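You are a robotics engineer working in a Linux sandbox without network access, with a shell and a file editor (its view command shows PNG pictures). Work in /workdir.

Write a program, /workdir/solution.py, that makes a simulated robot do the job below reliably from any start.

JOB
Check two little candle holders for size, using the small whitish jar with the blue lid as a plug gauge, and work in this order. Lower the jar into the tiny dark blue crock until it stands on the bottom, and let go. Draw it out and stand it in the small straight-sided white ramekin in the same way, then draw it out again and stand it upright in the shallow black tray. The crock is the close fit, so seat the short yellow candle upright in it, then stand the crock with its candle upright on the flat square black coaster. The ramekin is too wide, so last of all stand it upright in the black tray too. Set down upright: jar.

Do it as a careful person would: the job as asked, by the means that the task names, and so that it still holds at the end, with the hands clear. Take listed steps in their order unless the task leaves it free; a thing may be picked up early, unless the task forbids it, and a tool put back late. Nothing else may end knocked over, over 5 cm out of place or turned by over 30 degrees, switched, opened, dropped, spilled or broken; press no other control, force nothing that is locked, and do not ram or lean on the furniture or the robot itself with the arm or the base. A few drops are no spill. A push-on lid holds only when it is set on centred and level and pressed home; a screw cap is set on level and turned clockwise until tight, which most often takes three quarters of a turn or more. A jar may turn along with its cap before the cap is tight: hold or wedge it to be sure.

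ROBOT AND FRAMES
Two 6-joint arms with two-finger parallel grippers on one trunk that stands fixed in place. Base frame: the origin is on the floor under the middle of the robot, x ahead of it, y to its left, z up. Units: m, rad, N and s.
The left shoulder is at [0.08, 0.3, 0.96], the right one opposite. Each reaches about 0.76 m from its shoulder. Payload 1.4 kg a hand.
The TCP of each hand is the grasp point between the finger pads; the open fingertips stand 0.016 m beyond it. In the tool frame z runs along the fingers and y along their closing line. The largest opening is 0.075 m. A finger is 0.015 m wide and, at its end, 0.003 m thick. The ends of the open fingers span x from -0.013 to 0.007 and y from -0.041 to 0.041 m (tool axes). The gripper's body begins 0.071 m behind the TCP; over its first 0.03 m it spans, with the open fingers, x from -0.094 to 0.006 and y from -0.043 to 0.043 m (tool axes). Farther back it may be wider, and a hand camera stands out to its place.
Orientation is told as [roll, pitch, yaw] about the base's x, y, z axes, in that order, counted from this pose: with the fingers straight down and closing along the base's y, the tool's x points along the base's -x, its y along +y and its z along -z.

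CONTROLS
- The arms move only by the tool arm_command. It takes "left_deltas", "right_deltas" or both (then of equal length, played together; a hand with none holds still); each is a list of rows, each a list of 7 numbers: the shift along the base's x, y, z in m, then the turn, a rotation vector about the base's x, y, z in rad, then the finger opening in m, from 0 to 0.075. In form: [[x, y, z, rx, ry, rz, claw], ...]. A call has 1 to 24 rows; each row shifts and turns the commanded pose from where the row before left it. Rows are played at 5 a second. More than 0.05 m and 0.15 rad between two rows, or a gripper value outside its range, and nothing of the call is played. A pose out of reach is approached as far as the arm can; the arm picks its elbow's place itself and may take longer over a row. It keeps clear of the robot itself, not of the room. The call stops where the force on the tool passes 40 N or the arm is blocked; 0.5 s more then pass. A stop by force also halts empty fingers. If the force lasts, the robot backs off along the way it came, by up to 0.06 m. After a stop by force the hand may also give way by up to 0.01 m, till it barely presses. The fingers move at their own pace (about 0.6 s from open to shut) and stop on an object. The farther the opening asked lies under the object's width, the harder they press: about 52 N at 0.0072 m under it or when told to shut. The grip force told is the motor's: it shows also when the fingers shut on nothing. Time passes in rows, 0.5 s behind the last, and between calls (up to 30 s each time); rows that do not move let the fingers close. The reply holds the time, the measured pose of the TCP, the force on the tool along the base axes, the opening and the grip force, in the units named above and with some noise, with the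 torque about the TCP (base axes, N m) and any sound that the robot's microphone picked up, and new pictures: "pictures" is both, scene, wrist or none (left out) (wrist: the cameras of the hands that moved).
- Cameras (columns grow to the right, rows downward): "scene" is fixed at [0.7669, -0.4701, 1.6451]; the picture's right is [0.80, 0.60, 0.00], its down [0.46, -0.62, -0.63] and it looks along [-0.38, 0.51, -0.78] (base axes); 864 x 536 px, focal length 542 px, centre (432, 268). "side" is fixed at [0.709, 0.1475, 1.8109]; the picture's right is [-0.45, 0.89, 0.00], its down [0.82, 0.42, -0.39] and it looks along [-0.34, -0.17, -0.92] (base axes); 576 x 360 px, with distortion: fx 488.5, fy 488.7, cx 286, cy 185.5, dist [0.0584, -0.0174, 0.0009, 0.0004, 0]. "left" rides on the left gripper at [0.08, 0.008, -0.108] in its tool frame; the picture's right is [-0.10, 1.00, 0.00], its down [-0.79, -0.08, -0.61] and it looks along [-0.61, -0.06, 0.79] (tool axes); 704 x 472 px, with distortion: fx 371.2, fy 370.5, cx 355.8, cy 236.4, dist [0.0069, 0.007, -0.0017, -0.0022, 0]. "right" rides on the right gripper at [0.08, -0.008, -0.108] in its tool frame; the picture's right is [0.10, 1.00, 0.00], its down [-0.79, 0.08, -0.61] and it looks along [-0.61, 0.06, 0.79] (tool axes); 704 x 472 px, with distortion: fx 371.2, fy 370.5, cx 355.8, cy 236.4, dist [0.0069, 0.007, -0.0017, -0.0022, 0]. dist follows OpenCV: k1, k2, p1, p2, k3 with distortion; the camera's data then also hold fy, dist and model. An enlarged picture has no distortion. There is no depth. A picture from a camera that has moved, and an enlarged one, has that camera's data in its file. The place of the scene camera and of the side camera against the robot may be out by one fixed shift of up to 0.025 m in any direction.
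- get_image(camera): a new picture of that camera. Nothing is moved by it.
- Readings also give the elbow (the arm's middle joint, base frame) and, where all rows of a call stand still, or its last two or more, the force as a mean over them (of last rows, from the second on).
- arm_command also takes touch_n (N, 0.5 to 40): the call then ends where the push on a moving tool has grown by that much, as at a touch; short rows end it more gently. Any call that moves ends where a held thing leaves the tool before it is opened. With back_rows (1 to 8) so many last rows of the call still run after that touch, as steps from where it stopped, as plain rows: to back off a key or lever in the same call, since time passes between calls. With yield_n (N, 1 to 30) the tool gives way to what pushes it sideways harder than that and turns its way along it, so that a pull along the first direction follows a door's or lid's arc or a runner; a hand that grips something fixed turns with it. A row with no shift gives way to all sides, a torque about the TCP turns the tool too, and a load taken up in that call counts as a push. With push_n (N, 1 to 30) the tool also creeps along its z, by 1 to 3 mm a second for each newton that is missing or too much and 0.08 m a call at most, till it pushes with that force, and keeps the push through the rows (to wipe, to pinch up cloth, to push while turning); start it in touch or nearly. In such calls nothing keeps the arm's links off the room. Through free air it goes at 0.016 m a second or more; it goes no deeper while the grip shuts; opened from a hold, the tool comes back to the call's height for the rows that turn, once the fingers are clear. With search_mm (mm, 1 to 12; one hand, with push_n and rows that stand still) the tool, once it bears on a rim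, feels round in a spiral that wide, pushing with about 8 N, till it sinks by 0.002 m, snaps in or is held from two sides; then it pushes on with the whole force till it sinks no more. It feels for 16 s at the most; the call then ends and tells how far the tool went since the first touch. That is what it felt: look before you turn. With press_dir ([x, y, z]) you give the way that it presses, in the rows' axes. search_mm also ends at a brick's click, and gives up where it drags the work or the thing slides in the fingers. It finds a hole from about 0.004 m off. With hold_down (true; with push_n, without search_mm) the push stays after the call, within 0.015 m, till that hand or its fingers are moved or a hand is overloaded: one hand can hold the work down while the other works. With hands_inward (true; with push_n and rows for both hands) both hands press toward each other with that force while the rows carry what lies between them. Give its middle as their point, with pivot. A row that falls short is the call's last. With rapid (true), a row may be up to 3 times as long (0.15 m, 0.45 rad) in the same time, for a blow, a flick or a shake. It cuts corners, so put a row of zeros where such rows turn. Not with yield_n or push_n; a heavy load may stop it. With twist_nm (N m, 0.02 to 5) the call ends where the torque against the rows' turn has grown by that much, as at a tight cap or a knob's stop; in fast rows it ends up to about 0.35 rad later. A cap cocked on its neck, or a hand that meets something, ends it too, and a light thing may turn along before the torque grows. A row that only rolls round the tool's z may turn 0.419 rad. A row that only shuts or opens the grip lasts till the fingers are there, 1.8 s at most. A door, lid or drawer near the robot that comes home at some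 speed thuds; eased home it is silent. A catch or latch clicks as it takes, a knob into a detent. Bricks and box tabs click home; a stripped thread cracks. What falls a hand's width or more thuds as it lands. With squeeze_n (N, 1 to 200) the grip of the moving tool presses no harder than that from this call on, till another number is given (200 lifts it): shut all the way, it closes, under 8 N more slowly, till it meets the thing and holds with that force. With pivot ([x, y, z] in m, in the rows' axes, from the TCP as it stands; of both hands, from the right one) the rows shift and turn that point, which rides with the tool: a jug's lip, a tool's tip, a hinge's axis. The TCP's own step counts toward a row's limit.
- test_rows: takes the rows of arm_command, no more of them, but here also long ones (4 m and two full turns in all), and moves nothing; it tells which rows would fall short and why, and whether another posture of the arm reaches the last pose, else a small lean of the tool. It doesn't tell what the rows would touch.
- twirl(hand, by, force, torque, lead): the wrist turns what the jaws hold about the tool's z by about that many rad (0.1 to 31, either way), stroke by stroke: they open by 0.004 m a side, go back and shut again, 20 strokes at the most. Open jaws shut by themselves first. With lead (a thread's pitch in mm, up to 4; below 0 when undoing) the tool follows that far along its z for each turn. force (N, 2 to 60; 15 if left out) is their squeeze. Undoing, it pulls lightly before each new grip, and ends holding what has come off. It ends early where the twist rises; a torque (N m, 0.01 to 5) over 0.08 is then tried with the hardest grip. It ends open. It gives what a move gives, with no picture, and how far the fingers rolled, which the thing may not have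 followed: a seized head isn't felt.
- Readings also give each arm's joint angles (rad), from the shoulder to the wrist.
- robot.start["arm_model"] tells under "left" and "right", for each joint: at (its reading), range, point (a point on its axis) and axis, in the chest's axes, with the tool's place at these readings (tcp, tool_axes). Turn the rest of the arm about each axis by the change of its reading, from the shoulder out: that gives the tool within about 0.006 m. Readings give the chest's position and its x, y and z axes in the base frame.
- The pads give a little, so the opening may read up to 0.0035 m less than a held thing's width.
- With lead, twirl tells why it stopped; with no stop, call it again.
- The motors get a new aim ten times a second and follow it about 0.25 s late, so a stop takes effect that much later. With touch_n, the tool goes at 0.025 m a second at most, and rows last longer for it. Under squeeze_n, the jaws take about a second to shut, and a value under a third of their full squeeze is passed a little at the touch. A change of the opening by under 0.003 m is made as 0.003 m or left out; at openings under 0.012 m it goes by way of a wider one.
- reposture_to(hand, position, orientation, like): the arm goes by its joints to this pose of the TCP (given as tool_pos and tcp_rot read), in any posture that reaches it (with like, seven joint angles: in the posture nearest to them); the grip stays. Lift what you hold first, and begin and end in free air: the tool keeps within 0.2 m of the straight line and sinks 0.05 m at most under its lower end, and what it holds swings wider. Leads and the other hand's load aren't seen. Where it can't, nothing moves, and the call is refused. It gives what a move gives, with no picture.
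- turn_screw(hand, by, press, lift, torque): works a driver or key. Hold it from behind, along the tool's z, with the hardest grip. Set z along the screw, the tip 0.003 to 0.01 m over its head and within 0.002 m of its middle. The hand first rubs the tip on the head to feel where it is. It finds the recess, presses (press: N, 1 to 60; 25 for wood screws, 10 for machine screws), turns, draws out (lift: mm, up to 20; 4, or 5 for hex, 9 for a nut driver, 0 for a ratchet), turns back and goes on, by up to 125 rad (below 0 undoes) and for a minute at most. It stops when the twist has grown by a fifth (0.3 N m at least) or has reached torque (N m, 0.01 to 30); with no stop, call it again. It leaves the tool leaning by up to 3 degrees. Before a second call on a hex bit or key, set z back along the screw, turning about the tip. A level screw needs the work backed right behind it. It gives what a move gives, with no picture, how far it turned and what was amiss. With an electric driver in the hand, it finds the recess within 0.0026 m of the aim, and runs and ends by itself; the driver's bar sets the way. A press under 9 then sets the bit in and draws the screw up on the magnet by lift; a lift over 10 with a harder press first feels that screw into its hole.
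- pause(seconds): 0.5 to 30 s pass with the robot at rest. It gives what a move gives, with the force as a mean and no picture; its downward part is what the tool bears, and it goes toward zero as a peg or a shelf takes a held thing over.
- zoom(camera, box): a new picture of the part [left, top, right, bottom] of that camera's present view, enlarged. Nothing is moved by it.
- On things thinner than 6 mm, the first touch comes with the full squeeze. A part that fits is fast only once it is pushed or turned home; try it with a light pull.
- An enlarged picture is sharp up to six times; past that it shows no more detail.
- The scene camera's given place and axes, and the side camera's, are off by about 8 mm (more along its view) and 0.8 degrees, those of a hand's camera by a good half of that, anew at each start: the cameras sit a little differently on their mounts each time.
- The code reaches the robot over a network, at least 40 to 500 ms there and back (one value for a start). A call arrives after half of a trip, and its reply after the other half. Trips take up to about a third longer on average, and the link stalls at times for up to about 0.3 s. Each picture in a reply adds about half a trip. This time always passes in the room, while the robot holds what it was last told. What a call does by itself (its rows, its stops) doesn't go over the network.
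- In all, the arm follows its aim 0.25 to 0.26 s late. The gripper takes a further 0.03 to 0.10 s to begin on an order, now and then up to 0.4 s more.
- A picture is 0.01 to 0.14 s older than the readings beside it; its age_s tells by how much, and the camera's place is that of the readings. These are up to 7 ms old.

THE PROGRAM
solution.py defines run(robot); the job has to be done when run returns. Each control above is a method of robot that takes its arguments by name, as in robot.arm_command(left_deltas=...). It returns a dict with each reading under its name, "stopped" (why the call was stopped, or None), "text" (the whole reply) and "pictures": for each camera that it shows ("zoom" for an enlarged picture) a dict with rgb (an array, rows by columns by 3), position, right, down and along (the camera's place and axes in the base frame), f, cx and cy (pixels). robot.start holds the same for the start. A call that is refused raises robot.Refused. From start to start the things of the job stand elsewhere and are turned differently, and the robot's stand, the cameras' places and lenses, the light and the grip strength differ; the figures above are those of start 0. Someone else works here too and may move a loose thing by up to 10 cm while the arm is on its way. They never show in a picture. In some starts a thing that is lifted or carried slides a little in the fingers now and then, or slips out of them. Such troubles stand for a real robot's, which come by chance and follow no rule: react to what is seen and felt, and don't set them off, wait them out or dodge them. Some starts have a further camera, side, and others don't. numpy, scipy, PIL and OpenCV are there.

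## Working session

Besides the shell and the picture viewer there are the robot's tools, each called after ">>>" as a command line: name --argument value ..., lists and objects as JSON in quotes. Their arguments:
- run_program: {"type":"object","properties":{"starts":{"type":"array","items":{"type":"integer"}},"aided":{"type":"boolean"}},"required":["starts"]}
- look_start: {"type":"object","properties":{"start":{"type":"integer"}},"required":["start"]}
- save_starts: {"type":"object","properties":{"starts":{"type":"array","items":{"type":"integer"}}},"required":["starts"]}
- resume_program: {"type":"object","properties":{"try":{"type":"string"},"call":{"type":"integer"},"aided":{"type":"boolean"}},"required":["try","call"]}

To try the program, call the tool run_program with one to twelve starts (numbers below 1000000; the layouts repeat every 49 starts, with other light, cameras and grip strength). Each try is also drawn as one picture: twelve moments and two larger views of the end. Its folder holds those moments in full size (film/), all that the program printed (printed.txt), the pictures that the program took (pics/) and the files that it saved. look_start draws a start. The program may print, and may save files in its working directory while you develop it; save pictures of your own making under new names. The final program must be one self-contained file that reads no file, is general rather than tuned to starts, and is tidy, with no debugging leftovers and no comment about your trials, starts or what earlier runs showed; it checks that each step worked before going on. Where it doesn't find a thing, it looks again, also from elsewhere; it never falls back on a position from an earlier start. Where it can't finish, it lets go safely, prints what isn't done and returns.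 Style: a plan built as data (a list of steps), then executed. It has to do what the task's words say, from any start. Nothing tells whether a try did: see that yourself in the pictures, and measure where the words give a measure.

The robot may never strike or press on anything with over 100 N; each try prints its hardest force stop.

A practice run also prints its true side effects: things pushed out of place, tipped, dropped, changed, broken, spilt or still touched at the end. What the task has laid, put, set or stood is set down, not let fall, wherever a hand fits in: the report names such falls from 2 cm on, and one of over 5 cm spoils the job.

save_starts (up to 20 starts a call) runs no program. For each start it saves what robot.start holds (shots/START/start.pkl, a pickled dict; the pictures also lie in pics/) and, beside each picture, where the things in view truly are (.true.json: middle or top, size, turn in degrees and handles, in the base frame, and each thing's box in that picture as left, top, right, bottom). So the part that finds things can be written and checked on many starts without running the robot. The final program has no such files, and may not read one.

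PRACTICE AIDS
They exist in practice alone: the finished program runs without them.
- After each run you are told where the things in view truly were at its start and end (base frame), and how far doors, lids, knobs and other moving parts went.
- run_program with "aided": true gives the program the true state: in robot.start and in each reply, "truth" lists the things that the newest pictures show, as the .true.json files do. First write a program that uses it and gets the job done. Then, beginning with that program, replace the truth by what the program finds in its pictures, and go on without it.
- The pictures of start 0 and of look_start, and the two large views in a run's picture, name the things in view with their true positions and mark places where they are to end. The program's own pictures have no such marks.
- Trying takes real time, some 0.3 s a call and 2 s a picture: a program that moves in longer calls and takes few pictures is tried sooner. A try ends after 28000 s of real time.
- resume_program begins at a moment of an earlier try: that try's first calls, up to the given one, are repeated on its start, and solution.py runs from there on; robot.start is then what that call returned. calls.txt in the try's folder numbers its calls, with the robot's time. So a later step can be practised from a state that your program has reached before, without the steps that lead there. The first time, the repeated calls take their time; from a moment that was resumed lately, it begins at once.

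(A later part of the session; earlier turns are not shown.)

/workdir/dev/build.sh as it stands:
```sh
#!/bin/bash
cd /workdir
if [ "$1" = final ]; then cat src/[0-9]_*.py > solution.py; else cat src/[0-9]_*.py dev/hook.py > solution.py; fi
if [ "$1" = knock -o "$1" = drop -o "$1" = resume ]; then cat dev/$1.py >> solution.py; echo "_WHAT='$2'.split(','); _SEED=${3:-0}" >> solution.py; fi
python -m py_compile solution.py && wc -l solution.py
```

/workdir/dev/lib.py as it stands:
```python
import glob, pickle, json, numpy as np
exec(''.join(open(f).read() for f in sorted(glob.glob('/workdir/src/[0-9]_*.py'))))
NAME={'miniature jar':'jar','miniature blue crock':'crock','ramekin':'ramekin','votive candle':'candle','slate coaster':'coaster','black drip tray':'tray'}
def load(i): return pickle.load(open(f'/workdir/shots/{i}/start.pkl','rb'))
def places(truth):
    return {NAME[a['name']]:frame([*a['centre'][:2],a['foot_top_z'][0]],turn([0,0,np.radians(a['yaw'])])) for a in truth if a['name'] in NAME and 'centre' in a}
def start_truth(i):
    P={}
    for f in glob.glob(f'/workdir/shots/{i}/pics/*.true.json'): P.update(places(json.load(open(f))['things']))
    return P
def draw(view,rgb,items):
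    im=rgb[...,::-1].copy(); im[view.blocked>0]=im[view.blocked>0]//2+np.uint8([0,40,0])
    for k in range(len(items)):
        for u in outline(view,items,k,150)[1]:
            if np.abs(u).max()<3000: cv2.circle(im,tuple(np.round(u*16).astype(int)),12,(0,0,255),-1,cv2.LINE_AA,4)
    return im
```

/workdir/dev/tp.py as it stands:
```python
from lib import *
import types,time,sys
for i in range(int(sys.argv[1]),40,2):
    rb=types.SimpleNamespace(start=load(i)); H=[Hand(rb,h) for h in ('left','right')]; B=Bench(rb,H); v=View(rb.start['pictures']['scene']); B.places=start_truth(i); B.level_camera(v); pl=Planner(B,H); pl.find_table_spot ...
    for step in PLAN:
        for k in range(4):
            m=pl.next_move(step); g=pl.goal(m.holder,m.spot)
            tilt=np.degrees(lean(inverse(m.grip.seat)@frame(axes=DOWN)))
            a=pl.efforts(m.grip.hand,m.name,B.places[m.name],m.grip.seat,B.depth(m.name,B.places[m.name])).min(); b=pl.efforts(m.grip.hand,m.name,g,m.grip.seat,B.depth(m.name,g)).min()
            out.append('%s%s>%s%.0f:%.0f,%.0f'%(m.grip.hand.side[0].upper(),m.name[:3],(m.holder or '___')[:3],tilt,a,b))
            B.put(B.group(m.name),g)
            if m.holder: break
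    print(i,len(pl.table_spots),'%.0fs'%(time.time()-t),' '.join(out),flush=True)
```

View /tmp/a.jpg

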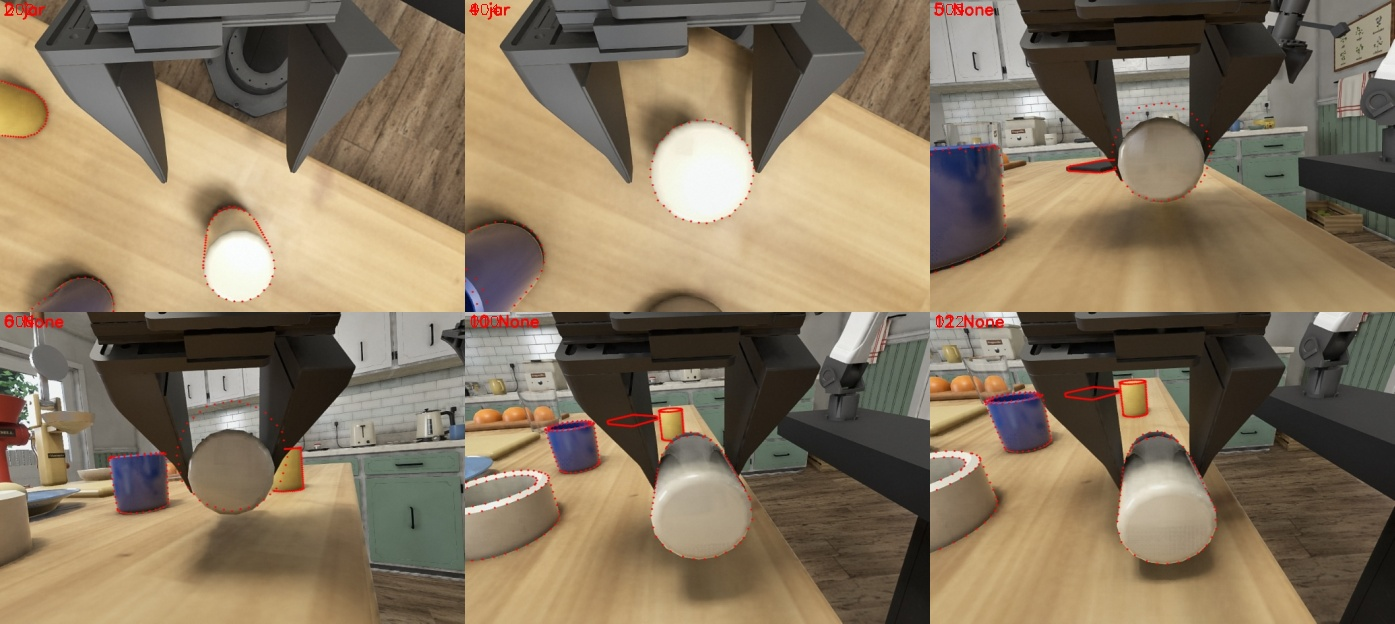

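```bash
cd /workdir/dev; export OMP_NUM_THREADS=1; (timeout 570 python tp.py 0 > /tmp/p0.txt 2>&1 &  timeout 570 python tp.py 1 > /tmp/p1.txt 2>&1; wait); sort -n /tmp/p0.txt /tmp/p1.txt | cut -c1-190
```

```text
0 105 3s Rjar>cro40:0,0 Rjar>ram40:0,0 Ljar>tra55:0,0 Rcan>cro40:0,0 Rcro>coa30:0,0 Lram>tra50:0,0
1 83 3s Rjar>cro55:0,0 Rjar>ram55:0,1 Rjar>tra55:0,0 Rcan>cro55:0,0 Rcro>coa50:0,0 Lram>tra50:0,0
2 70 3s Rjar>cro30:0,0 Rjar>ram50:0,0 Ljar>tra50:0,0 Rcan>cro30:0,0 Rcro>coa40:0,0 Lram>tra40:0,0
3 125 3s Rjar>cro45:0,0 Rjar>ram65:0,2 Ljar>tra40:0,0 Rcan>cro40:0,0 Rcro>coa35:0,0 Lram>tra35:0,0
4 112 3s Rjar>cro65:0,0 Rjar>ram65:0,2 Ljar>tra55:1,0 Rcan>cro60:0,0 Rcro>coa55:0,0 Lram>tra50:1,0
5 76 3s Rjar>cro50:0,0 Rjar>ram50:0,0 Ljar>tra45:0,0 Rcan>cro45:0,0 Rcro>coa40:0,0 Lram>tra40:0,0
6 81 4s Rjar>cro35:0,0 Rjar>ram55:0,0 Ljar>tra40:0,0 Rcan>cro35:0,0 Rcro>coa30:0,0 Lram>tra30:0,0
7 152 3s Rjar>cro50:0,0 Ljar>ram55:0,0 Ljar>tra45:0,0 Rcan>cro50:0,0 Rcro>coa45:0,0 Lram>tra40:0,0
8 137 6s Rjar>cro60:0,1 Lram>___45:0,0 Rjar>ram60:1,0 Ljar>tra45:0,0 Rcan>cro60:0,0 Rcro>coa55:0,0 Lram>tra40:0,0
9 89 3s Rjar>cro40:0,0 Ljar>ram45:0,0 Ljar>tra30:0,0 Rcan>cro35:0,0 Rcro>coa30:0,0 Lram>tra30:0,0
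10 96 3s Rjar>cro50:0,0 Ljar>ram60:1,0 Ljar>tra45:0,0 Rcan>cro50:0,0 Rcro>coa45:0,0 Lram>tra40:0,0
11 151 3s Rjar>cro55:0,0 Rjar>ram55:0,0 Ljar>tra45:0,0 Rcan>cro50:0,0 Rcro>coa45:0,0 Lram>tra40:0,0
12 139 3s Rjar>cro60:0,0 Rjar>ram60:0,0 Ljar>tra45:0,0 Rcan>cro55:0,1 Rcro>coa55:0,0 Lram>tra40:0,0
13 106 3s Ljar>cro50:0,0 Ljar>ram50:0,0 Ljar>tra45:0,0 Lcan>cro50:0,0 Rcro>coa60:1,0 Lram>tra40:0,0
14 65 3s Rjar>cro55:0,0 Rjar>ram60:0,0 Ljar>tra40:0,0 Rcan>cro55:0,0 Rcro>coa50:0,0 Lram>tra35:0,0
15 52 3s Rjar>cro45:0,0 Rjar>ram45:0,0 Ljar>tra30:0,0 Rcan>cro45:0,0 Rcro>coa35:0,0 Lram>tra30:0,0
16 74 3s Rjar>cro35:0,0 Rjar>ram55:0,0 Ljar>tra45:0,0 Rcan>cro30:0,0 Rcro>coa30:0,0 Lram>tra40:0,0
17 99 3s Rjar>cro55:0,1 Rjar>ram55:1,0 Ljar>tra50:0,0 Rcan>cro55:0,0 Rcro>coa50:0,0 Lram>tra45:0,0
18 67 3s Ljar>cro35:0,0 Ljar>ram45:0,0 Ljar>tra45:0,0 Rcan>cro30:0,0 Rcro>coa40:0,0 Lram>tra40:0,0
19 121 7s Rcro>___65:4,1 Ljar>cro40:0,0 Ljar>ram55:0,0 Ljar>tra55:0,0 Lcan>cro40:0,0 Rcro>coa35:0,0 Lram>tra45:0,0
20 49 3s Rjar>cro55:0,0 Ljar>ram65:0,0 Ljar>tra50:0,0 Rcan>cro50:0,0 Rcro>coa45:0,0 Lram>tra45:0,0
21 44 4s Rjar>cro40:0,0 Rjar>ram55:0,0 Ljar>tra40:0,0 Rcan>cro40:0,0 Rcro>coa35:0,0 Lram>tra35:0,0
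22 112 4s Rjar>cro40:0,0 Rjar>ram50:0,0 Ljar>tra55:0,0 Rcan>cro40:0,0 Rcro>coa30:0,0 Lram>tra50:0,0
23 83 4s Ljar>cro45:0,0 Ljar>ram45:0,0 Ljar>tra30:0,0 Lcan>cro45:0,0 Rcro>coa50:0,0 Lram>tra30:0,0
24 90 3s Rjar>cro55:0,0 Rjar>ram65:0,0 Ljar>tra40:0,0 Rcan>cro50:0,0 Rcro>coa45:0,0 Lram>tra35:0,0
25 125 9s Rcro>___65:5,3 Ljar>cro45:0,0 Ljar>ram55:0,1 Ljar>tra55:0,0 Lcan>cro35:0,0 Rcro>coa40:0,0 Lram>tra50:0,0
26 34 3s Rjar>cro60:0,0 Rjar>ram65:0,4 Ljar>tra50:0,0 Rcan>cro55:0,1 Rcro>coa50:0,0 Lram>tra45:0,0
27 56 4s Ljar>cro55:0,0 Ljar>ram55:0,0 Ljar>tra50:0,0 Rcan>cro50:0,0 Rcro>coa45:0,0 Lram>tra45:0,0
28 92 4s Rjar>cro55:0,0 Rjar>ram55:0,0 Ljar>tra30:0,0 Rcan>cro55:0,0 Rcro>coa50:0,0 Lram>tra30:0,0
29 85 4s Ljar>cro60:0,0 Ljar>ram60:0,0 Ljar>tra50:0,0 Lcan>cro60:0,0 Rcro>coa60:1,0 Lram>tra45:0,0
30 116 4s Rjar>cro45:0,0 Rjar>ram50:0,0 Ljar>tra30:0,0 Rcan>cro45:0,0 Rcro>coa45:0,0 Lram>tra30:0,0
31 109 4s Ljar>cro45:0,0 Ljar>ram50:0,0 Ljar>tra45:0,0 Lcan>cro45:0,0 Rcro>coa55:0,0 Lram>tra40:0,0
32 69 4s Ljar>cro30:0,0 Ljar>ram30:0,0 Ljar>tra30:0,0 Lcan>cro30:0,0 Lcro>coa35:0,0 Lram>tra30:0,0
33 122 4s Rjar>cro55:0,0 Rjar>ram55:0,0 Ljar>tra30:0,0 Rcan>cro50:0,0 Rcro>coa45:0,0 Lram>tra30:0,0
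34 112 6s Rcro>___65:6,1 Rjar>cro50:0,0 Ljar>ram50:0,0 Ljar>tra50:0,0 Rcan>cro40:0,0 Rcro>coa35:0,0 Lram>tra45:0,0
35 73 4s Ljar>cro55:0,0 Ljar>ram55:0,0 Ljar>tra50:0,0 Lcan>cro50:0,0 Rcro>coa55:1,0 Lram>tra45:0,0
36 126 4s Rjar>cro45:0,0 Ljar>ram60:0,0 Ljar>tra45:0,0 Rcan>cro45:0,0 Rcro>coa40:0,0 Lram>tra40:0,0
37 106 4s Rjar>cro50:0,0 Ljar>ram55:0,0 Ljar>tra30:0,0 Rcan>cro45:0,0 Rcro>coa40:0,0 Lram>tra30:0,0
38 74 4s Rjar>cro65:0,1 Rjar>ram65:1,0 Ljar>tra50:0,0 Rcan>cro60:1,3 Rcro>coa60:1,0 Lram>tra45:0,0
39 118 4s Rjar>cro50:0,0 Rjar>ram55:0,1 Ljar>tra40:0,0 Rcan>cro50:0,0 Rcro>coa45:0,0 Lram>tra30:0,0
```

```bash
cd /workdir; dev/build.sh drop jar,candle,jar,crock 1
```

```text
1787 solution.py
```

>>> run_program --starts '[62,63,64,65,66,67,68,69,70,71,72,73]' --aided true

```text
start 62: the program ran to its end; ended at 1780 s after 627 calls; force stops 0; side effects: none; picture: runs/031_start62/film.png
truly, at the start (base frame, m): miniature jar middle [0.532, 0.08, 0.917], turned -146.0 degrees; blue pot top [0.618, 0.061, 0.886], turned 178.0 degrees; ramekin top [0.625, 0.158, 0.888], turned -83.0 degrees; black drip tray middle [0.611, 0.418, 0.892], turned -87.0 degrees; votive candle middle [0.567, -0.023, 0.905], turned -47.0 degrees; miniature blue crock middle [0.618, 0.061, 0.908], turned 178.0 degrees; slate coaster middle [0.704, -0.094, 0.884], turned -23.0 degrees; ramekin middle [0.625, 0.158, 0.897], turned -83.0 degrees; canning table middle drawer middle [0.656, 0.5, 0.743], slid to 0.0 (shut 0.0, open 0.36); canning table right drawer middle [0.656, -0.093, 0.743], slid to 0.0 (shut 0.0, open 0.36); juice glass middle [0.81, -0.2, 0.925], turned -90.0 degrees
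truly, at the end (base frame, m): miniature jar middle [0.601, 0.481, 0.921], turned -102.0 degrees; blue pot top [0.5, 0.113, 0.886], turned -102.0 degrees; ramekin top [0.626, 0.158, 0.888], turned -83.0 degrees; black drip tray middle [0.611, 0.418, 0.892], turned -87.0 degrees; votive candle middle [0.5, 0.114, 0.911], turned 40.0 degrees; miniature blue crock middle [0.5, 0.113, 0.908], turned -102.0 degrees; slate coaster middle [0.704, -0.094, 0.884], turned -23.0 degrees; ramekin middle [0.626, 0.158, 0.897], turned -83.0 degrees
truly, parts that move: canning table middle drawer slides from 0 (shut) to 360 (open) mm: 0 at the start, 0 to 0 on the way, 0 at the end; canning table right drawer slides from 0 (shut) to 360 (open) mm: 0 at the start, 0 to 0 on the way, 0 at the end; citrus press lever turns from 0 (shut) to 85 (open) degrees: 0 at the start, 0 to 0 on the way, 0 at the end
Setback: the crock has slipped out of the fingers.
Setback: the crock is not where it should be.
Setback: the crock is not where it should be.
Setback: the crock is not where it should be.
Setback: the crock is not where it should be.
Setback: the crock is not where it should be.
Setback: no hand can move the crock.
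Setback: no hand can move the crock.
recovered

start 63: the program ran to its end; ended at 277 s after 182 calls; force stops 0; side effects: none; picture: runs/031_start63/film.png
truly, at the start (base frame, m): miniature jar middle [0.486, 0.002, 0.917], turned -94.0 degrees; blue pot top [0.646, -0.087, 0.886], turned -49.0 degrees; ramekin top [0.582, 0.104, 0.888], turned 176.0 degrees; black drip tray middle [0.553, 0.308, 0.892], turned 77.0 degrees; votive candle middle [0.616, 0.024, 0.905], turned 112.0 degrees; miniature blue crock middle [0.646, -0.087, 0.908], turned -49.0 degrees; slate coaster middle [0.577, -0.242, 0.884], turned 65.0 degrees; ramekin middle [0.582, 0.104, 0.897], turned 176.0 degrees; canning table middle drawer middle [0.656, 0.45, 0.743], slid to 0.0 (shut 0.0, open 0.36); canning table right drawer middle [0.656, -0.143, 0.743], slid to 0.0 (shut 0.0, open 0.36); juice glass middle [0.81, -0.25, 0.925], turned -90.0 degrees; half-frozen pork cube middle [0.787, 0.503, 0.898], turned 150.0 degrees; half-frozen pork cube middle [0.81, 0.464, 0.898], turned -90.0 degrees
truly, at the end (base frame, m): miniature jar middle [0.586, 0.105, 0.925], turned 25.0 degrees; blue pot top [0.649, -0.087, 0.886], turned -48.0 degrees; ramekin top [0.582, 0.104, 0.888], turned 176.0 degrees; black drip tray middle [0.553, 0.308, 0.892], turned 77.0 degrees; votive candle middle [0.616, 0.024, 0.905], turned 112.0 degrees; miniature blue crock middle [0.649, -0.087, 0.908], turned -48.0 degrees; slate coaster middle [0.577, -0.242, 0.884], turned 65.0 degrees; ramekin middle [0.582, 0.104, 0.897], turned 176.0 degrees; masa dough ball middle [0.812, 0.066, 0.902]; dough plate middle [0.81, 0.065, 0.892], turned -90.0 degrees; canning table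 right drawer middle [0.656, -0.143, 0.743], slid to 0.0 (shut 0.0, open 0.36); tortilla press middle [0.911, 0.25, 0.907], turned -90.0 degrees
truly, parts that move: canning table middle drawer slides from 0 (shut) to 360 (open) mm: 0 at the start, 0 to 0 on the way, 0 at the end; canning table right drawer slides from 0 (shut) to 360 (open) mm: 0 at the start, 0 to 0 on the way, 0 at the end; citrus press lever turns from 0 (shut) to 85 (open) degrees: 0 at the start, 0 to 0 on the way, 0 at the end
Setback: the jar has slipped out of the fingers.
recovered

start 64: the program ran to its end; ended at 518 s after 300 calls; force stops 0; side effects: none; picture: runs/031_start64/film.png
truly, at the start (base frame, m): miniature jar middle [0.427, 0.183, 0.917], turned -75.0 degrees; blue pot top [0.584, -0.081, 0.886], turned -4.0 degrees; ramekin top [0.498, 0.07, 0.888], turned 36.0 degrees; black drip tray middle [0.477, 0.352, 0.892], turned 108.0 degrees; votive candle middle [0.498, -0.148, 0.905], turned -137.0 degrees; miniature blue crock middle [0.584, -0.081, 0.908], turned -4.0 degrees; slate coaster middle [0.519, -0.256, 0.884], turned 39.0 degrees; ramekin middle [0.498, 0.07, 0.897], turned 36.0 degrees; canning table middle drawer middle [0.606, 0.45, 0.743], slid to 0.0 (shut 0.0, open 0.36); canning table right drawer middle [0.606, -0.143, 0.743], slid to 0.0 (shut 0.0, open 0.36)
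truly, at the end (base frame, m): miniature jar middle [0.51, 0.312, 0.921], turned -64.0 degrees; blue pot top [0.588, -0.083, 0.886], turned -4.0 degrees; ramekin top [0.498, 0.071, 0.888], turned 36.0 degrees; black drip tray middle [0.477, 0.352, 0.892], turned 108.0 degrees; votive candle middle [0.498, -0.148, 0.905], turned -137.0 degrees; miniature blue crock middle [0.588, -0.083, 0.908], turned -4.0 degrees; slate coaster middle [0.519, -0.256, 0.884], turned 39.0 degrees; ramekin middle [0.498, 0.071, 0.897], turned 36.0 degrees; half-frozen pork cube middle [0.737, 0.503, 0.898], turned 150.0 degrees; half-frozen pork cube middle [0.76, 0.464, 0.898], turned -90.0 degrees; pork dish middle [0.76, 0.49, 0.895], turned -90.0 degrees; half-frozen pork cube middle [0.783, 0.503, 0.898], turned 30.0 degrees; masa dough ball middle [0.762, 0.066, 0.902]; dough plate middle [0.76, 0.065, 0.892], turned -90.0 degrees
truly, parts that move: canning table middle drawer slides from 0 (shut) to 360 (open) mm: 0 at the start, 0 to 0 on the way, 0 at the end; canning table right drawer slides from 0 (shut) to 360 (open) mm: 0 at the start, 0 to 0 on the way, 0 at the end; citrus press lever turns from 0 (shut) to 85 (open) degrees: 0 at the start, 0 to 0 on the way, 0 at the end
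Setback: the jar has been moved.
Setback: the jar has slipped out of the fingers.
Setback: the jar has slipped out of the fingers.
Setback: the jar has slipped out of the fingers.
Setback: the jar has slipped out of the fingers.
Setback: the jar has slipped out of the fingers.
recovered

start 65: the program ran to its end; ended at 612 s after 320 calls; force stops 0; side effects: none; picture: runs/031_start65/film.png
truly, at the start (base frame, m): miniature jar middle [0.419, -0.09, 0.917], turned -81.0 degrees; blue pot top [0.54, -0.128, 0.886], turned -60.0 degrees; ramekin top [0.59, 0.044, 0.888], turned 30.0 degrees; black drip tray middle [0.53, 0.248, 0.892], turned -45.0 degrees; votive candle middle [0.431, -0.237, 0.905], turned -55.0 degrees; miniature blue crock middle [0.54, -0.128, 0.908], turned -60.0 degrees; slate coaster middle [0.576, -0.252, 0.884], turned -120.0 degrees; ramekin middle [0.59, 0.044, 0.897], turned 30.0 degrees; canning table middle drawer middle [0.606, 0.4, 0.743], slid to 0.0 (shut 0.0, open 0.36); canning table right drawer middle [0.606, -0.193, 0.743], slid to 0.0 (shut 0.0, open 0.36)
truly, at the end (base frame, m): miniature jar middle [0.581, 0.2, 0.921], turned -73.0 degrees; blue pot top [0.541, -0.125, 0.886], turned -63.0 degrees; ramekin top [0.592, 0.049, 0.888], turned 29.0 degrees; black drip tray middle [0.53, 0.248, 0.892], turned -45.0 degrees; votive candle middle [0.539, -0.126, 0.911], turned -17.0 degrees; miniature blue crock middle [0.541, -0.125, 0.908], turned -63.0 degrees; slate coaster middle [0.576, -0.252, 0.884], turned -120.0 degrees; ramekin middle [0.592, 0.049, 0.897], turned 29.0 degrees; canning table right drawer middle [0.606, -0.193, 0.743], slid to 0.0 (shut 0.0, open 0.36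); juice glass middle [0.76, -0.3, 0.925], turned -90.0 degrees; masa dough ball middle [0.762, 0.016, 0.902]; dough plate middle [0.76, 0.015, 0.892], turned -90.0 degrees; citrus press middle [0.88, -0.16, 0.984], turned -90.0 degrees; orange half middle [0.83, -0.44, 0.91], turned -90.0 degrees
truly, parts that move: canning table middle drawer slides from 0 (shut) to 360 (open) mm: 0 at the start, 0 to 0 on the way, 0 at the end; canning table right drawer slides from 0 (shut) to 360 (open) mm: 0 at the start, 0 to 0 on the way, 0 at the end; citrus press lever turns from 0 (shut) to 85 (open) degrees: 0 at the start, 0 to 0 on the way, 0 at the end; tortilla press lever turns from 0 (shut) to 100 (open) degrees: -0 at the start, -0 to -0 on the way, -0 at the end
Setback: the candle has slipped out of the fingers.
Setback: the candle has slipped out of the fingers.
Setback: the candle has been moved.
Setback: the candle has slipped out of the fingers.
Setback: the candle has slipped out of the fingers.
Setback: the candle has slipped out of the fingers.
recovered

start 66: the program ran to its end; ended at 1641 s after 666 calls; force stops 0; side effects: none; picture: runs/031_start66/film.png
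truly, at the start (base frame, m): miniature jar middle [0.435, 0.091, 0.917], turned 177.0 degrees; blue pot top [0.668, -0.124, 0.886], turned 168.0 degrees; ramekin top [0.594, -0.013, 0.888], turned 13.0 degrees; black drip tray middle [0.537, 0.234, 0.892], turned -23.0 degrees; votive candle middle [0.477, -0.164, 0.905], turned 2.0 degrees; miniature blue crock middle [0.668, -0.124, 0.908], turned 168.0 degrees; slate coaster middle [0.582, -0.314, 0.884], turned 71.0 degrees; ramekin middle [0.594, -0.013, 0.897], turned 13.0 degrees; canning table middle drawer middle [0.606, 0.4, 0.743], slid to 0.0 (shut 0.0, open 0.36); canning table right drawer middle [0.606, -0.193, 0.743], slid to 0.0 (shut 0.0, open 0.36)
truly, at the end (base frame, m): miniature jar middle [0.525, 0.264, 0.921], turned -172.0 degrees; blue pot top [0.584, -0.315, 0.894], turned 126.0 degrees; ramekin top [0.593, -0.012, 0.888], turned 13.0 degrees; black drip tray middle [0.537, 0.234, 0.892], turned -23.0 degrees; votive candle middle [0.584, -0.316, 0.919], turned -30.0 degrees; miniature blue crock middle [0.584, -0.315, 0.916], turned 126.0 degrees; slate coaster middle [0.582, -0.314, 0.884], turned 71.0 degrees; ramekin middle [0.593, -0.012, 0.897], turned 13.0 degrees; juice glass middle [0.76, -0.3, 0.925], turned -90.0 degrees; orange half middle [0.83, -0.44, 0.91], turned -90.0 degrees; orange half middle [0.902, -0.44, 0.91], turned -90.0 degrees; fruit board middle [0.9, -0.44, 0.887], turned 0.0 degrees; citrus press middle [0.88, -0.16, 0.984], turned -90.0 degrees; masa dough ball middle [0.762, 0.016, 0.902]; dough plate middle [0.76, 0.015, 0.892], turned -90.0 degrees
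truly, parts that move: canning table middle drawer slides from 0 (shut) to 360 (open) mm: 0 at the start, 0 to 0 on the way, 0 at the end; canning table right drawer slides from 0 (shut) to 360 (open) mm: 0 at the start, 0 to 0 on the way, 0 at the end; citrus press lever turns from 0 (shut) to 85 (open) degrees: 0 at the start, 0 to 0 on the way, 0 at the end; tortilla press lever turns from 0 (shut) to 100 (open) degrees: -0 at the start, -0 to -0 on the way, -0 at the end
Setback: the crock has slipped out of the fingers.
Setback: the crock is not where it should be.
Setback: the crock is not where it should be.
Setback: the crock is not where it should be.
Setback: the crock is not where it should be.
Setback: the crock is not where it should be.
Setback: the crock has slipped out of the fingers.
Setback: the crock is not where it should be.
Setback: the crock is not where it should be.
Setback: the crock is not where it should be.
Setback: the crock is not where it should be.
recovered

start 67: the program ran to its end; ended at 592 s after 332 calls; force stops 0; side effects: none; picture: runs/031_start67/film.png
truly, at the start (base frame, m): miniature jar middle [0.499, 0.127, 0.917], turned -61.0 degrees; blue pot top [0.47, -0.033, 0.886], turned 172.0 degrees; ramekin top [0.612, 0.092, 0.888], turned -109.0 degrees; black drip tray middle [0.499, 0.362, 0.892], turned 179.0 degrees; votive candle middle [0.432, -0.153, 0.905], turned 109.0 degrees; miniature blue crock middle [0.47, -0.033, 0.908], turned 172.0 degrees; slate coaster middle [0.63, -0.14, 0.884], turned 2.0 degrees; ramekin middle [0.612, 0.092, 0.897], turned -109.0 degrees; canning table middle drawer middle [0.606, 0.45, 0.743], slid to 0.0 (shut 0.0, open 0.36); canning table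 right drawer middle [0.606, -0.143, 0.743], slid to 0.0 (shut 0.0, open 0.36)
truly, at the end (base frame, m): miniature jar middle [0.545, 0.374, 0.921], turned -30.0 degrees; blue pot top [0.474, -0.035, 0.886], turned 171.0 degrees; ramekin top [0.612, 0.092, 0.888], turned -109.0 degrees; black drip tray middle [0.499, 0.362, 0.892], turned 179.0 degrees; votive candle middle [0.474, -0.036, 0.911], turned 71.0 degrees; miniature blue crock middle [0.474, -0.035, 0.908], turned 171.0 degrees; slate coaster middle [0.63, -0.14, 0.884], turned 2.0 degrees; ramekin middle [0.612, 0.092, 0.897], turned -109.0 degrees; masa dough ball middle [0.762, 0.066, 0.902]; dough plate middle [0.76, 0.065, 0.892], turned -90.0 degrees; canning table right drawer middle [0.606, -0.143, 0.743], slid to 0.0 (shut 0.0, open 0.36); juice glass middle [0.76, -0.25, 0.925], turned -90.0 degrees
truly, parts that move: canning table middle drawer slides from 0 (shut) to 360 (open) mm: 0 at the start, 0 to 0 on the way, 0 at the end; canning table right drawer slides from 0 (shut) to 360 (open) mm: 0 at the start, 0 to 0 on the way, 0 at the end; tortilla press lever turns from 0 (shut) to 100 (open) degrees: -0 at the start, -0 to -0 on the way, -0 at the end
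Setback: the candle has slipped out of the fingers.
Setback: the candle has been moved.
Setback: the candle has slipped out of the fingers.
Setback: the candle has slipped out of the fingers.
Setback: the candle has slipped out of the fingers.
Setback: the candle has slipped out of the fingers.
recovered

start 68: the program ran to its end; ended at 889 s after 408 calls; force stops 0; side effects: none; picture: runs/031_start68/film.png
truly, at the start (base frame, m): miniature jar middle [0.58, 0.073, 0.917], turned -130.0 degrees; blue pot top [0.738, -0.064, 0.886], turned 81.0 degrees; ramekin top [0.66, 0.12, 0.888], turned 90.0 degrees; black drip tray middle [0.598, 0.334, 0.892], turned 62.0 degrees; votive candle middle [0.561, -0.015, 0.905], turned -137.0 degrees; miniature blue crock middle [0.738, -0.064, 0.908], turned 81.0 degrees; slate coaster middle [0.522, -0.261, 0.884], turned 123.0 degrees; ramekin middle [0.66, 0.12, 0.897], turned 90.0 degrees; canning table middle drawer middle [0.656, 0.45, 0.743], slid to 0.0 (shut 0.0, open 0.36); canning table right drawer middle [0.656, -0.143, 0.743], slid to 0.0 (shut 0.0, open 0.36); juice glass middle [0.81, -0.25, 0.925], turned -90.0 degrees; half-frozen pork cube middle [0.787, 0.503, 0.898], turned 150.0 degrees; half-frozen pork cube middle [0.81, 0.464, 0.898], turned -90.0 degrees
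truly, at the end (base frame, m): miniature jar middle [0.663, 0.123, 0.925], turned -113.0 degrees; blue pot top [0.504, 0.18, 0.886], turned 90.0 degrees; ramekin top [0.663, 0.121, 0.888], turned 90.0 degrees; black drip tray middle [0.598, 0.334, 0.892], turned 62.0 degrees; votive candle middle [0.556, -0.097, 0.905], turned -147.0 degrees; miniature blue crock middle [0.504, 0.18, 0.908], turned 90.0 degrees; slate coaster middle [0.522, -0.261, 0.884], turned 123.0 degrees; ramekin middle [0.663, 0.121, 0.897], turned 90.0 degrees; masa dough ball middle [0.812, 0.066, 0.902]; dough plate middle [0.81, 0.065, 0.892], turned -90.0 degrees; tortilla press middle [0.911, 0.25, 0.907], turned -90.0 degrees; half-frozen pork cube middle [0.81, 0.464, 0.898], turned -90.0 degrees; half-frozen pork cube middle [0.787, 0.503, 0.898], turned 150.0 degrees; pork dish middle [0.81, 0.49, 0.895], turned -90.0 degrees; half-frozen pork cube middle [0.833, 0.503, 0.898], turned 30.0 degrees; tortilla press lever middle [1.051, 0.25, 1.041], turned to -0.0 degrees (shut 0.0, open 100.0)
truly, parts that move: canning table middle drawer slides from 0 (shut) to 360 (open) mm: 0 at the start, 0 to 0 on the way, 0 at the end; canning table right drawer slides from 0 (shut) to 360 (open) mm: 0 at the start, 0 to 0 on the way, 0 at the end; citrus press lever turns from 0 (shut) to 85 (open) degrees: 0 at the start, 0 to 0 on the way, 0 at the end; tortilla press lever turns from 0 (shut) to 100 (open) degrees: -0 at the start, -0 to -0 on the way, -0 at the end
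Setback: the jar has slipped out of the fingers.
Setback: the candle is not where it should be.
Setback: the candle is not where it should be.
Setback: the candle is not where it should be.
recovered

start 69: the program ran to its end; ended at 244 s after 132 calls; force stops 0; side effects: none; picture: runs/031_start69/film.png
truly, at the start (base frame, m): miniature jar middle [0.486, 0.033, 0.917], turned 48.0 degrees; blue pot top [0.625, -0.052, 0.886], turned 122.0 degrees; ramekin top [0.634, 0.063, 0.888], turned -6.0 degrees; black drip tray middle [0.535, 0.278, 0.892], turned 118.0 degrees; votive candle middle [0.651, -0.13, 0.905], turned 97.0 degrees; miniature blue crock middle [0.625, -0.052, 0.908], turned 122.0 degrees; slate coaster middle [0.609, -0.306, 0.884], turned 50.0 degrees; ramekin middle [0.634, 0.063, 0.897], turned -6.0 degrees; canning table right drawer middle [0.656, -0.193, 0.743], slid to 0.0 (shut 0.0, open 0.36); canning table middle drawer middle [0.656, 0.4, 0.743], slid to 0.0 (shut 0.0, open 0.36); juice glass middle [0.81, -0.3, 0.925], turned -90.0 degrees
truly, at the end (base frame, m): miniature jar middle [0.63, -0.049, 0.923], turned -153.0 degrees; blue pot top [0.629, -0.049, 0.886], turned 122.0 degrees; ramekin top [0.634, 0.063, 0.888], turned -6.0 degrees; black drip tray middle [0.535, 0.278, 0.892], turned 118.0 degrees; votive candle middle [0.651, -0.13, 0.905], turned 97.0 degrees; miniature blue crock middle [0.629, -0.049, 0.908], turned 122.0 degrees; slate coaster middle [0.609, -0.306, 0.884], turned 50.0 degrees; ramekin middle [0.634, 0.063, 0.897], turned -6.0 degrees; masa dough ball middle [0.812, 0.016, 0.902]; dough plate middle [0.81, 0.015, 0.892], turned -90.0 degrees; canning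 table right drawer middle [0.656, -0.193, 0.743], slid to 0.0 (shut 0.0, open 0.36); juice glass middle [0.81, -0.3, 0.925], turned -90.0 degrees; citrus press middle [0.93, -0.16, 0.984], turned -90.0 degrees
truly, parts that move: canning table right drawer slides from 0 (shut) to 360 (open) mm: 0 at the start, 0 to 0 on the way, 0 at the end; canning table middle drawer slides from 0 (shut) to 360 (open) mm: 0 at the start, 0 to 0 on the way, 0 at the end; citrus press lever turns from 0 (shut) to 85 (open) degrees: 0 at the start, 0 to 0 on the way, 0 at the end
Setback: the jar has slipped out of the fingers.
recovered

start 70: the program ran to its end; ended at 693 s after 336 calls; force stops 0; side effects: none; picture: runs/031_start70/film.png
truly, at the start (base frame, m): miniature jar middle [0.439, -0.036, 0.917], turned -120.0 degrees; blue pot top [0.598, -0.167, 0.886], turned -114.0 degrees; ramekin top [0.575, 0.07, 0.888], turned -1.0 degrees; black drip tray middle [0.442, 0.203, 0.892], turned 92.0 degrees; votive candle middle [0.47, 0.035, 0.905], turned 45.0 degrees; miniature blue crock middle [0.598, -0.167, 0.908], turned -114.0 degrees; slate coaster middle [0.54, -0.36, 0.884], turned -27.0 degrees; ramekin middle [0.575, 0.07, 0.897], turned -1.0 degrees; canning table middle drawer middle [0.556, 0.4, 0.743], slid to 0.0 (shut 0.0, open 0.36); canning table right drawer middle [0.556, -0.193, 0.743], slid to 0.0 (shut 0.0, open 0.36); juice glass middle [0.71, -0.3, 0.925], turned -90.0 degrees
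truly, at the end (base frame, m): miniature jar middle [0.584, 0.075, 0.925], turned 166.0 degrees; blue pot top [0.601, -0.165, 0.886], turned -114.0 degrees; ramekin top [0.58, 0.076, 0.888], turned 0.0 degrees; black drip tray middle [0.442, 0.208, 0.892], turned 93.0 degrees; votive candle middle [0.433, -0.068, 0.905], turned 34.0 degrees; miniature blue crock middle [0.601, -0.165, 0.908], turned -114.0 degrees; slate coaster middle [0.54, -0.36, 0.884], turned -27.0 degrees; ramekin middle [0.58, 0.076, 0.897], turned 0.0 degrees; masa dough ball middle [0.712, 0.016, 0.902]; dough plate middle [0.71, 0.015, 0.892], turned -90.0 degrees; tortilla press middle [0.811, 0.2, 0.907], turned -90.0 degrees; citrus press middle [0.83, -0.16, 0.984], turned -90.0 degrees; tortilla press lever middle [0.951, 0.2, 1.041], turned to -0.0 degrees (shut 0.0, open 100.0); juice glass middle [0.71, -0.3, 0.925], turned -90.0 degrees
truly, parts that move: canning table middle drawer slides from 0 (shut) to 360 (open) mm: 0 at the start, 0 to 0 on the way, 0 at the end; canning table right drawer slides from 0 (shut) to 360 (open) mm: 0 at the start, 0 to 0 on the way, 0 at the end; citrus press lever turns from 0 (shut) to 85 (open) degrees: 0 at the start, 0 to 0 on the way, 0 at the end; tortilla press lever turns from 0 (shut) to 100 (open) degrees: -0 at the start, -0 to -0 on the way, -0 at the end
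Setback: the jar has slipped out of the fingers.
Setback: the jar has slipped out of the fingers.
Setback: the jar has slipped out of the fingers.
Setback: the jar has slipped out of the fingers.
Setback: the jar has slipped out of the fingers.
recovered

start 71: the program ran to its end; ended at 605 s after 339 calls; force stops 0; side effects: none; picture: runs/031_start71/film.png
truly, at the start (base frame, m): miniature jar middle [0.426, -0.078, 0.917], turned 63.0 degrees; blue pot top [0.582, -0.152, 0.886], turned -179.0 degrees; ramekin top [0.617, -0.033, 0.888], turned 2.0 degrees; black drip tray middle [0.516, 0.298, 0.892], turned -93.0 degrees; votive candle middle [0.51, -0.018, 0.905], turned -43.0 degrees; miniature blue crock middle [0.582, -0.152, 0.908], turned -179.0 degrees; slate coaster middle [0.535, -0.33, 0.884], turned 68.0 degrees; ramekin middle [0.617, -0.033, 0.897], turned 2.0 degrees; canning table middle drawer middle [0.606, 0.4, 0.743], slid to 0.0 (shut 0.0, open 0.36); canning table right drawer middle [0.606, -0.193, 0.743], slid to 0.0 (shut 0.0, open 0.36)
truly, at the end (base frame, m): miniature jar middle [0.521, 0.364, 0.921], turned 92.0 degrees; blue pot top [0.584, -0.15, 0.886], turned -179.0 degrees; ramekin top [0.617, -0.033, 0.888], turned 2.0 degrees; black drip tray middle [0.516, 0.298, 0.892], turned -93.0 degrees; votive candle middle [0.585, -0.149, 0.911], turned -93.0 degrees; miniature blue crock middle [0.584, -0.15, 0.908], turned -179.0 degrees; slate coaster middle [0.535, -0.33, 0.884], turned 68.0 degrees; ramekin middle [0.617, -0.033, 0.897], turned 2.0 degrees; juice glass middle [0.76, -0.3, 0.925], turned -90.0 degrees; masa dough ball middle [0.762, 0.016, 0.902]; dough plate middle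 [0.76, 0.015, 0.892], turned -90.0 degrees; citrus press middle [0.88, -0.16, 0.984], turned -90.0 degrees; orange half middle [0.83, -0.44, 0.91], turned -90.0 degrees
truly, parts that move: canning table middle drawer slides from 0 (shut) to 360 (open) mm: 0 at the start, 0 to 0 on the way, 0 at the end; canning table right drawer slides from 0 (shut) to 360 (open) mm: 0 at the start, 0 to 0 on the way, 0 at the end; citrus press lever turns from 0 (shut) to 85 (open) degrees: 0 at the start, 0 to 0 on the way, 0 at the end
Setback: the candle has slipped out of the fingers.
Setback: the candle has slipped out of the fingers.
Setback: the candle has slipped out of the fingers.
Setback: the candle has slipped out of the fingers.
Setback: the candle has slipped out of the fingers.
recovered

start 72: the program ran to its end; ended at 591 s after 342 calls; force stops 0; side effects: none; picture: runs/031_start72/film.png
truly, at the start (base frame, m): miniature jar middle [0.443, 0.148, 0.917], turned -146.0 degrees; blue pot top [0.584, 0.064, 0.886], turned -34.0 degrees; ramekin top [0.537, 0.164, 0.888], turned 148.0 degrees; black drip tray middle [0.557, 0.385, 0.892], turned 60.0 degrees; votive candle middle [0.49, 0.026, 0.905], turned 78.0 degrees; miniature blue crock middle [0.584, 0.064, 0.908], turned -34.0 degrees; slate coaster middle [0.6, -0.091, 0.884], turned -180.0 degrees; ramekin middle [0.537, 0.164, 0.897], turned 148.0 degrees; canning table middle drawer middle [0.606, 0.5, 0.743], slid to 0.0 (shut 0.0, open 0.36); canning table right drawer middle [0.606, -0.093, 0.743], slid to 0.0 (shut 0.0, open 0.36)
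truly, at the end (base frame, m): miniature jar middle [0.596, 0.419, 0.921], turned -116.0 degrees; blue pot top [0.585, 0.063, 0.886], turned -34.0 degrees; ramekin top [0.539, 0.163, 0.888], turned 148.0 degrees; black drip tray middle [0.557, 0.385, 0.892], turned 60.0 degrees; votive candle middle [0.587, 0.063, 0.911], turned 68.0 degrees; miniature blue crock middle [0.585, 0.063, 0.908], turned -34.0 degrees; slate coaster middle [0.6, -0.091, 0.884], turned -180.0 degrees; ramekin middle [0.539, 0.163, 0.897], turned 148.0 degrees; masa dough ball middle [0.762, 0.116, 0.902]; dough plate middle [0.76, 0.115, 0.892], turned -90.0 degrees; juice glass middle [0.76, -0.2, 0.925], turned -90.0 degrees; citrus press middle [0.88, -0.06, 0.984], turned -90.0 degrees; tortilla press middle [0.861, 0.3, 0.907], turned -90.0 degrees
truly, parts that move: canning table middle drawer slides from 0 (shut) to 360 (open) mm: 0 at the start, 0 to 0 on the way, 0 at the end; canning table right drawer slides from 0 (shut) to 360 (open) mm: 0 at the start, 0 to 0 on the way, 0 at the end; citrus press lever turns from 0 (shut) to 85 (open) degrees: 0 at the start, 0 to 0 on the way, 0 at the end
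Setback: the candle has slipped out of the fingers.
Setback: the candle has slipped out of the fingers.
Setback: the candle has slipped out of the fingers.
Setback: the candle has slipped out of the fingers.
Setback: the candle has slipped out of the fingers.
recovered

start 73: the program ran to its end; ended at 542 s after 257 calls; force stops 0; side effects: none; picture: runs/031_start73/film.png
truly, at the start (base frame, m): miniature jar middle [0.546, 0.029, 0.917], turned 173.0 degrees; blue pot top [0.629, -0.066, 0.886], turned 156.0 degrees; ramekin top [0.595, 0.123, 0.888], turned -28.0 degrees; black drip tray middle [0.509, 0.336, 0.892], turned -49.0 degrees; votive candle middle [0.5, -0.196, 0.905], turned -49.0 degrees; miniature blue crock middle [0.629, -0.066, 0.908], turned 156.0 degrees; slate coaster middle [0.637, -0.18, 0.884], turned 11.0 degrees; ramekin middle [0.595, 0.123, 0.897], turned -28.0 degrees; canning table middle drawer middle [0.606, 0.45, 0.743], slid to 0.0 (shut 0.0, open 0.36); canning table right drawer middle [0.606, -0.143, 0.743], slid to 0.0 (shut 0.0, open 0.36)
truly, at the end (base frame, m): miniature jar middle [0.6, 0.123, 0.925], turned 86.0 degrees; blue pot top [0.495, -0.1, 0.886], turned 127.0 degrees; ramekin top [0.595, 0.123, 0.888], turned -29.0 degrees; black drip tray middle [0.509, 0.336, 0.892], turned -49.0 degrees; votive candle middle [0.5, -0.196, 0.905], turned -49.0 degrees; miniature blue crock middle [0.495, -0.1, 0.908], turned 127.0 degrees; slate coaster middle [0.637, -0.18, 0.884], turned 11.0 degrees; ramekin middle [0.595, 0.123, 0.897], turned -29.0 degrees; masa dough ball middle [0.762, 0.066, 0.902]; dough plate middle [0.76, 0.065, 0.892], turned -90.0 degrees; tortilla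 press middle [0.861, 0.25, 0.907], turned -90.0 degrees; half-frozen pork cube middle [0.76, 0.464, 0.898], turned -90.0 degrees; half-frozen pork cube middle [0.737, 0.503, 0.898], turned 150.0 degrees; pork dish middle [0.76, 0.49, 0.895], turned -90.0 degrees
truly, parts that move: canning table middle drawer slides from 0 (shut) to 360 (open) mm: 0 at the start, 0 to 0 on the way, 0 at the end; canning table right drawer slides from 0 (shut) to 360 (open) mm: 0 at the start, 0 to 0 on the way, 0 at the end; citrus press lever turns from 0 (shut) to 85 (open) degrees: 0 at the start, 0 to 0 on the way, 0 at the end
Setback: the jar has been moved.
Setback: the jar has slipped out of the fingers.
Setback: the left hand has no room to work with the jar there.
recovered
```

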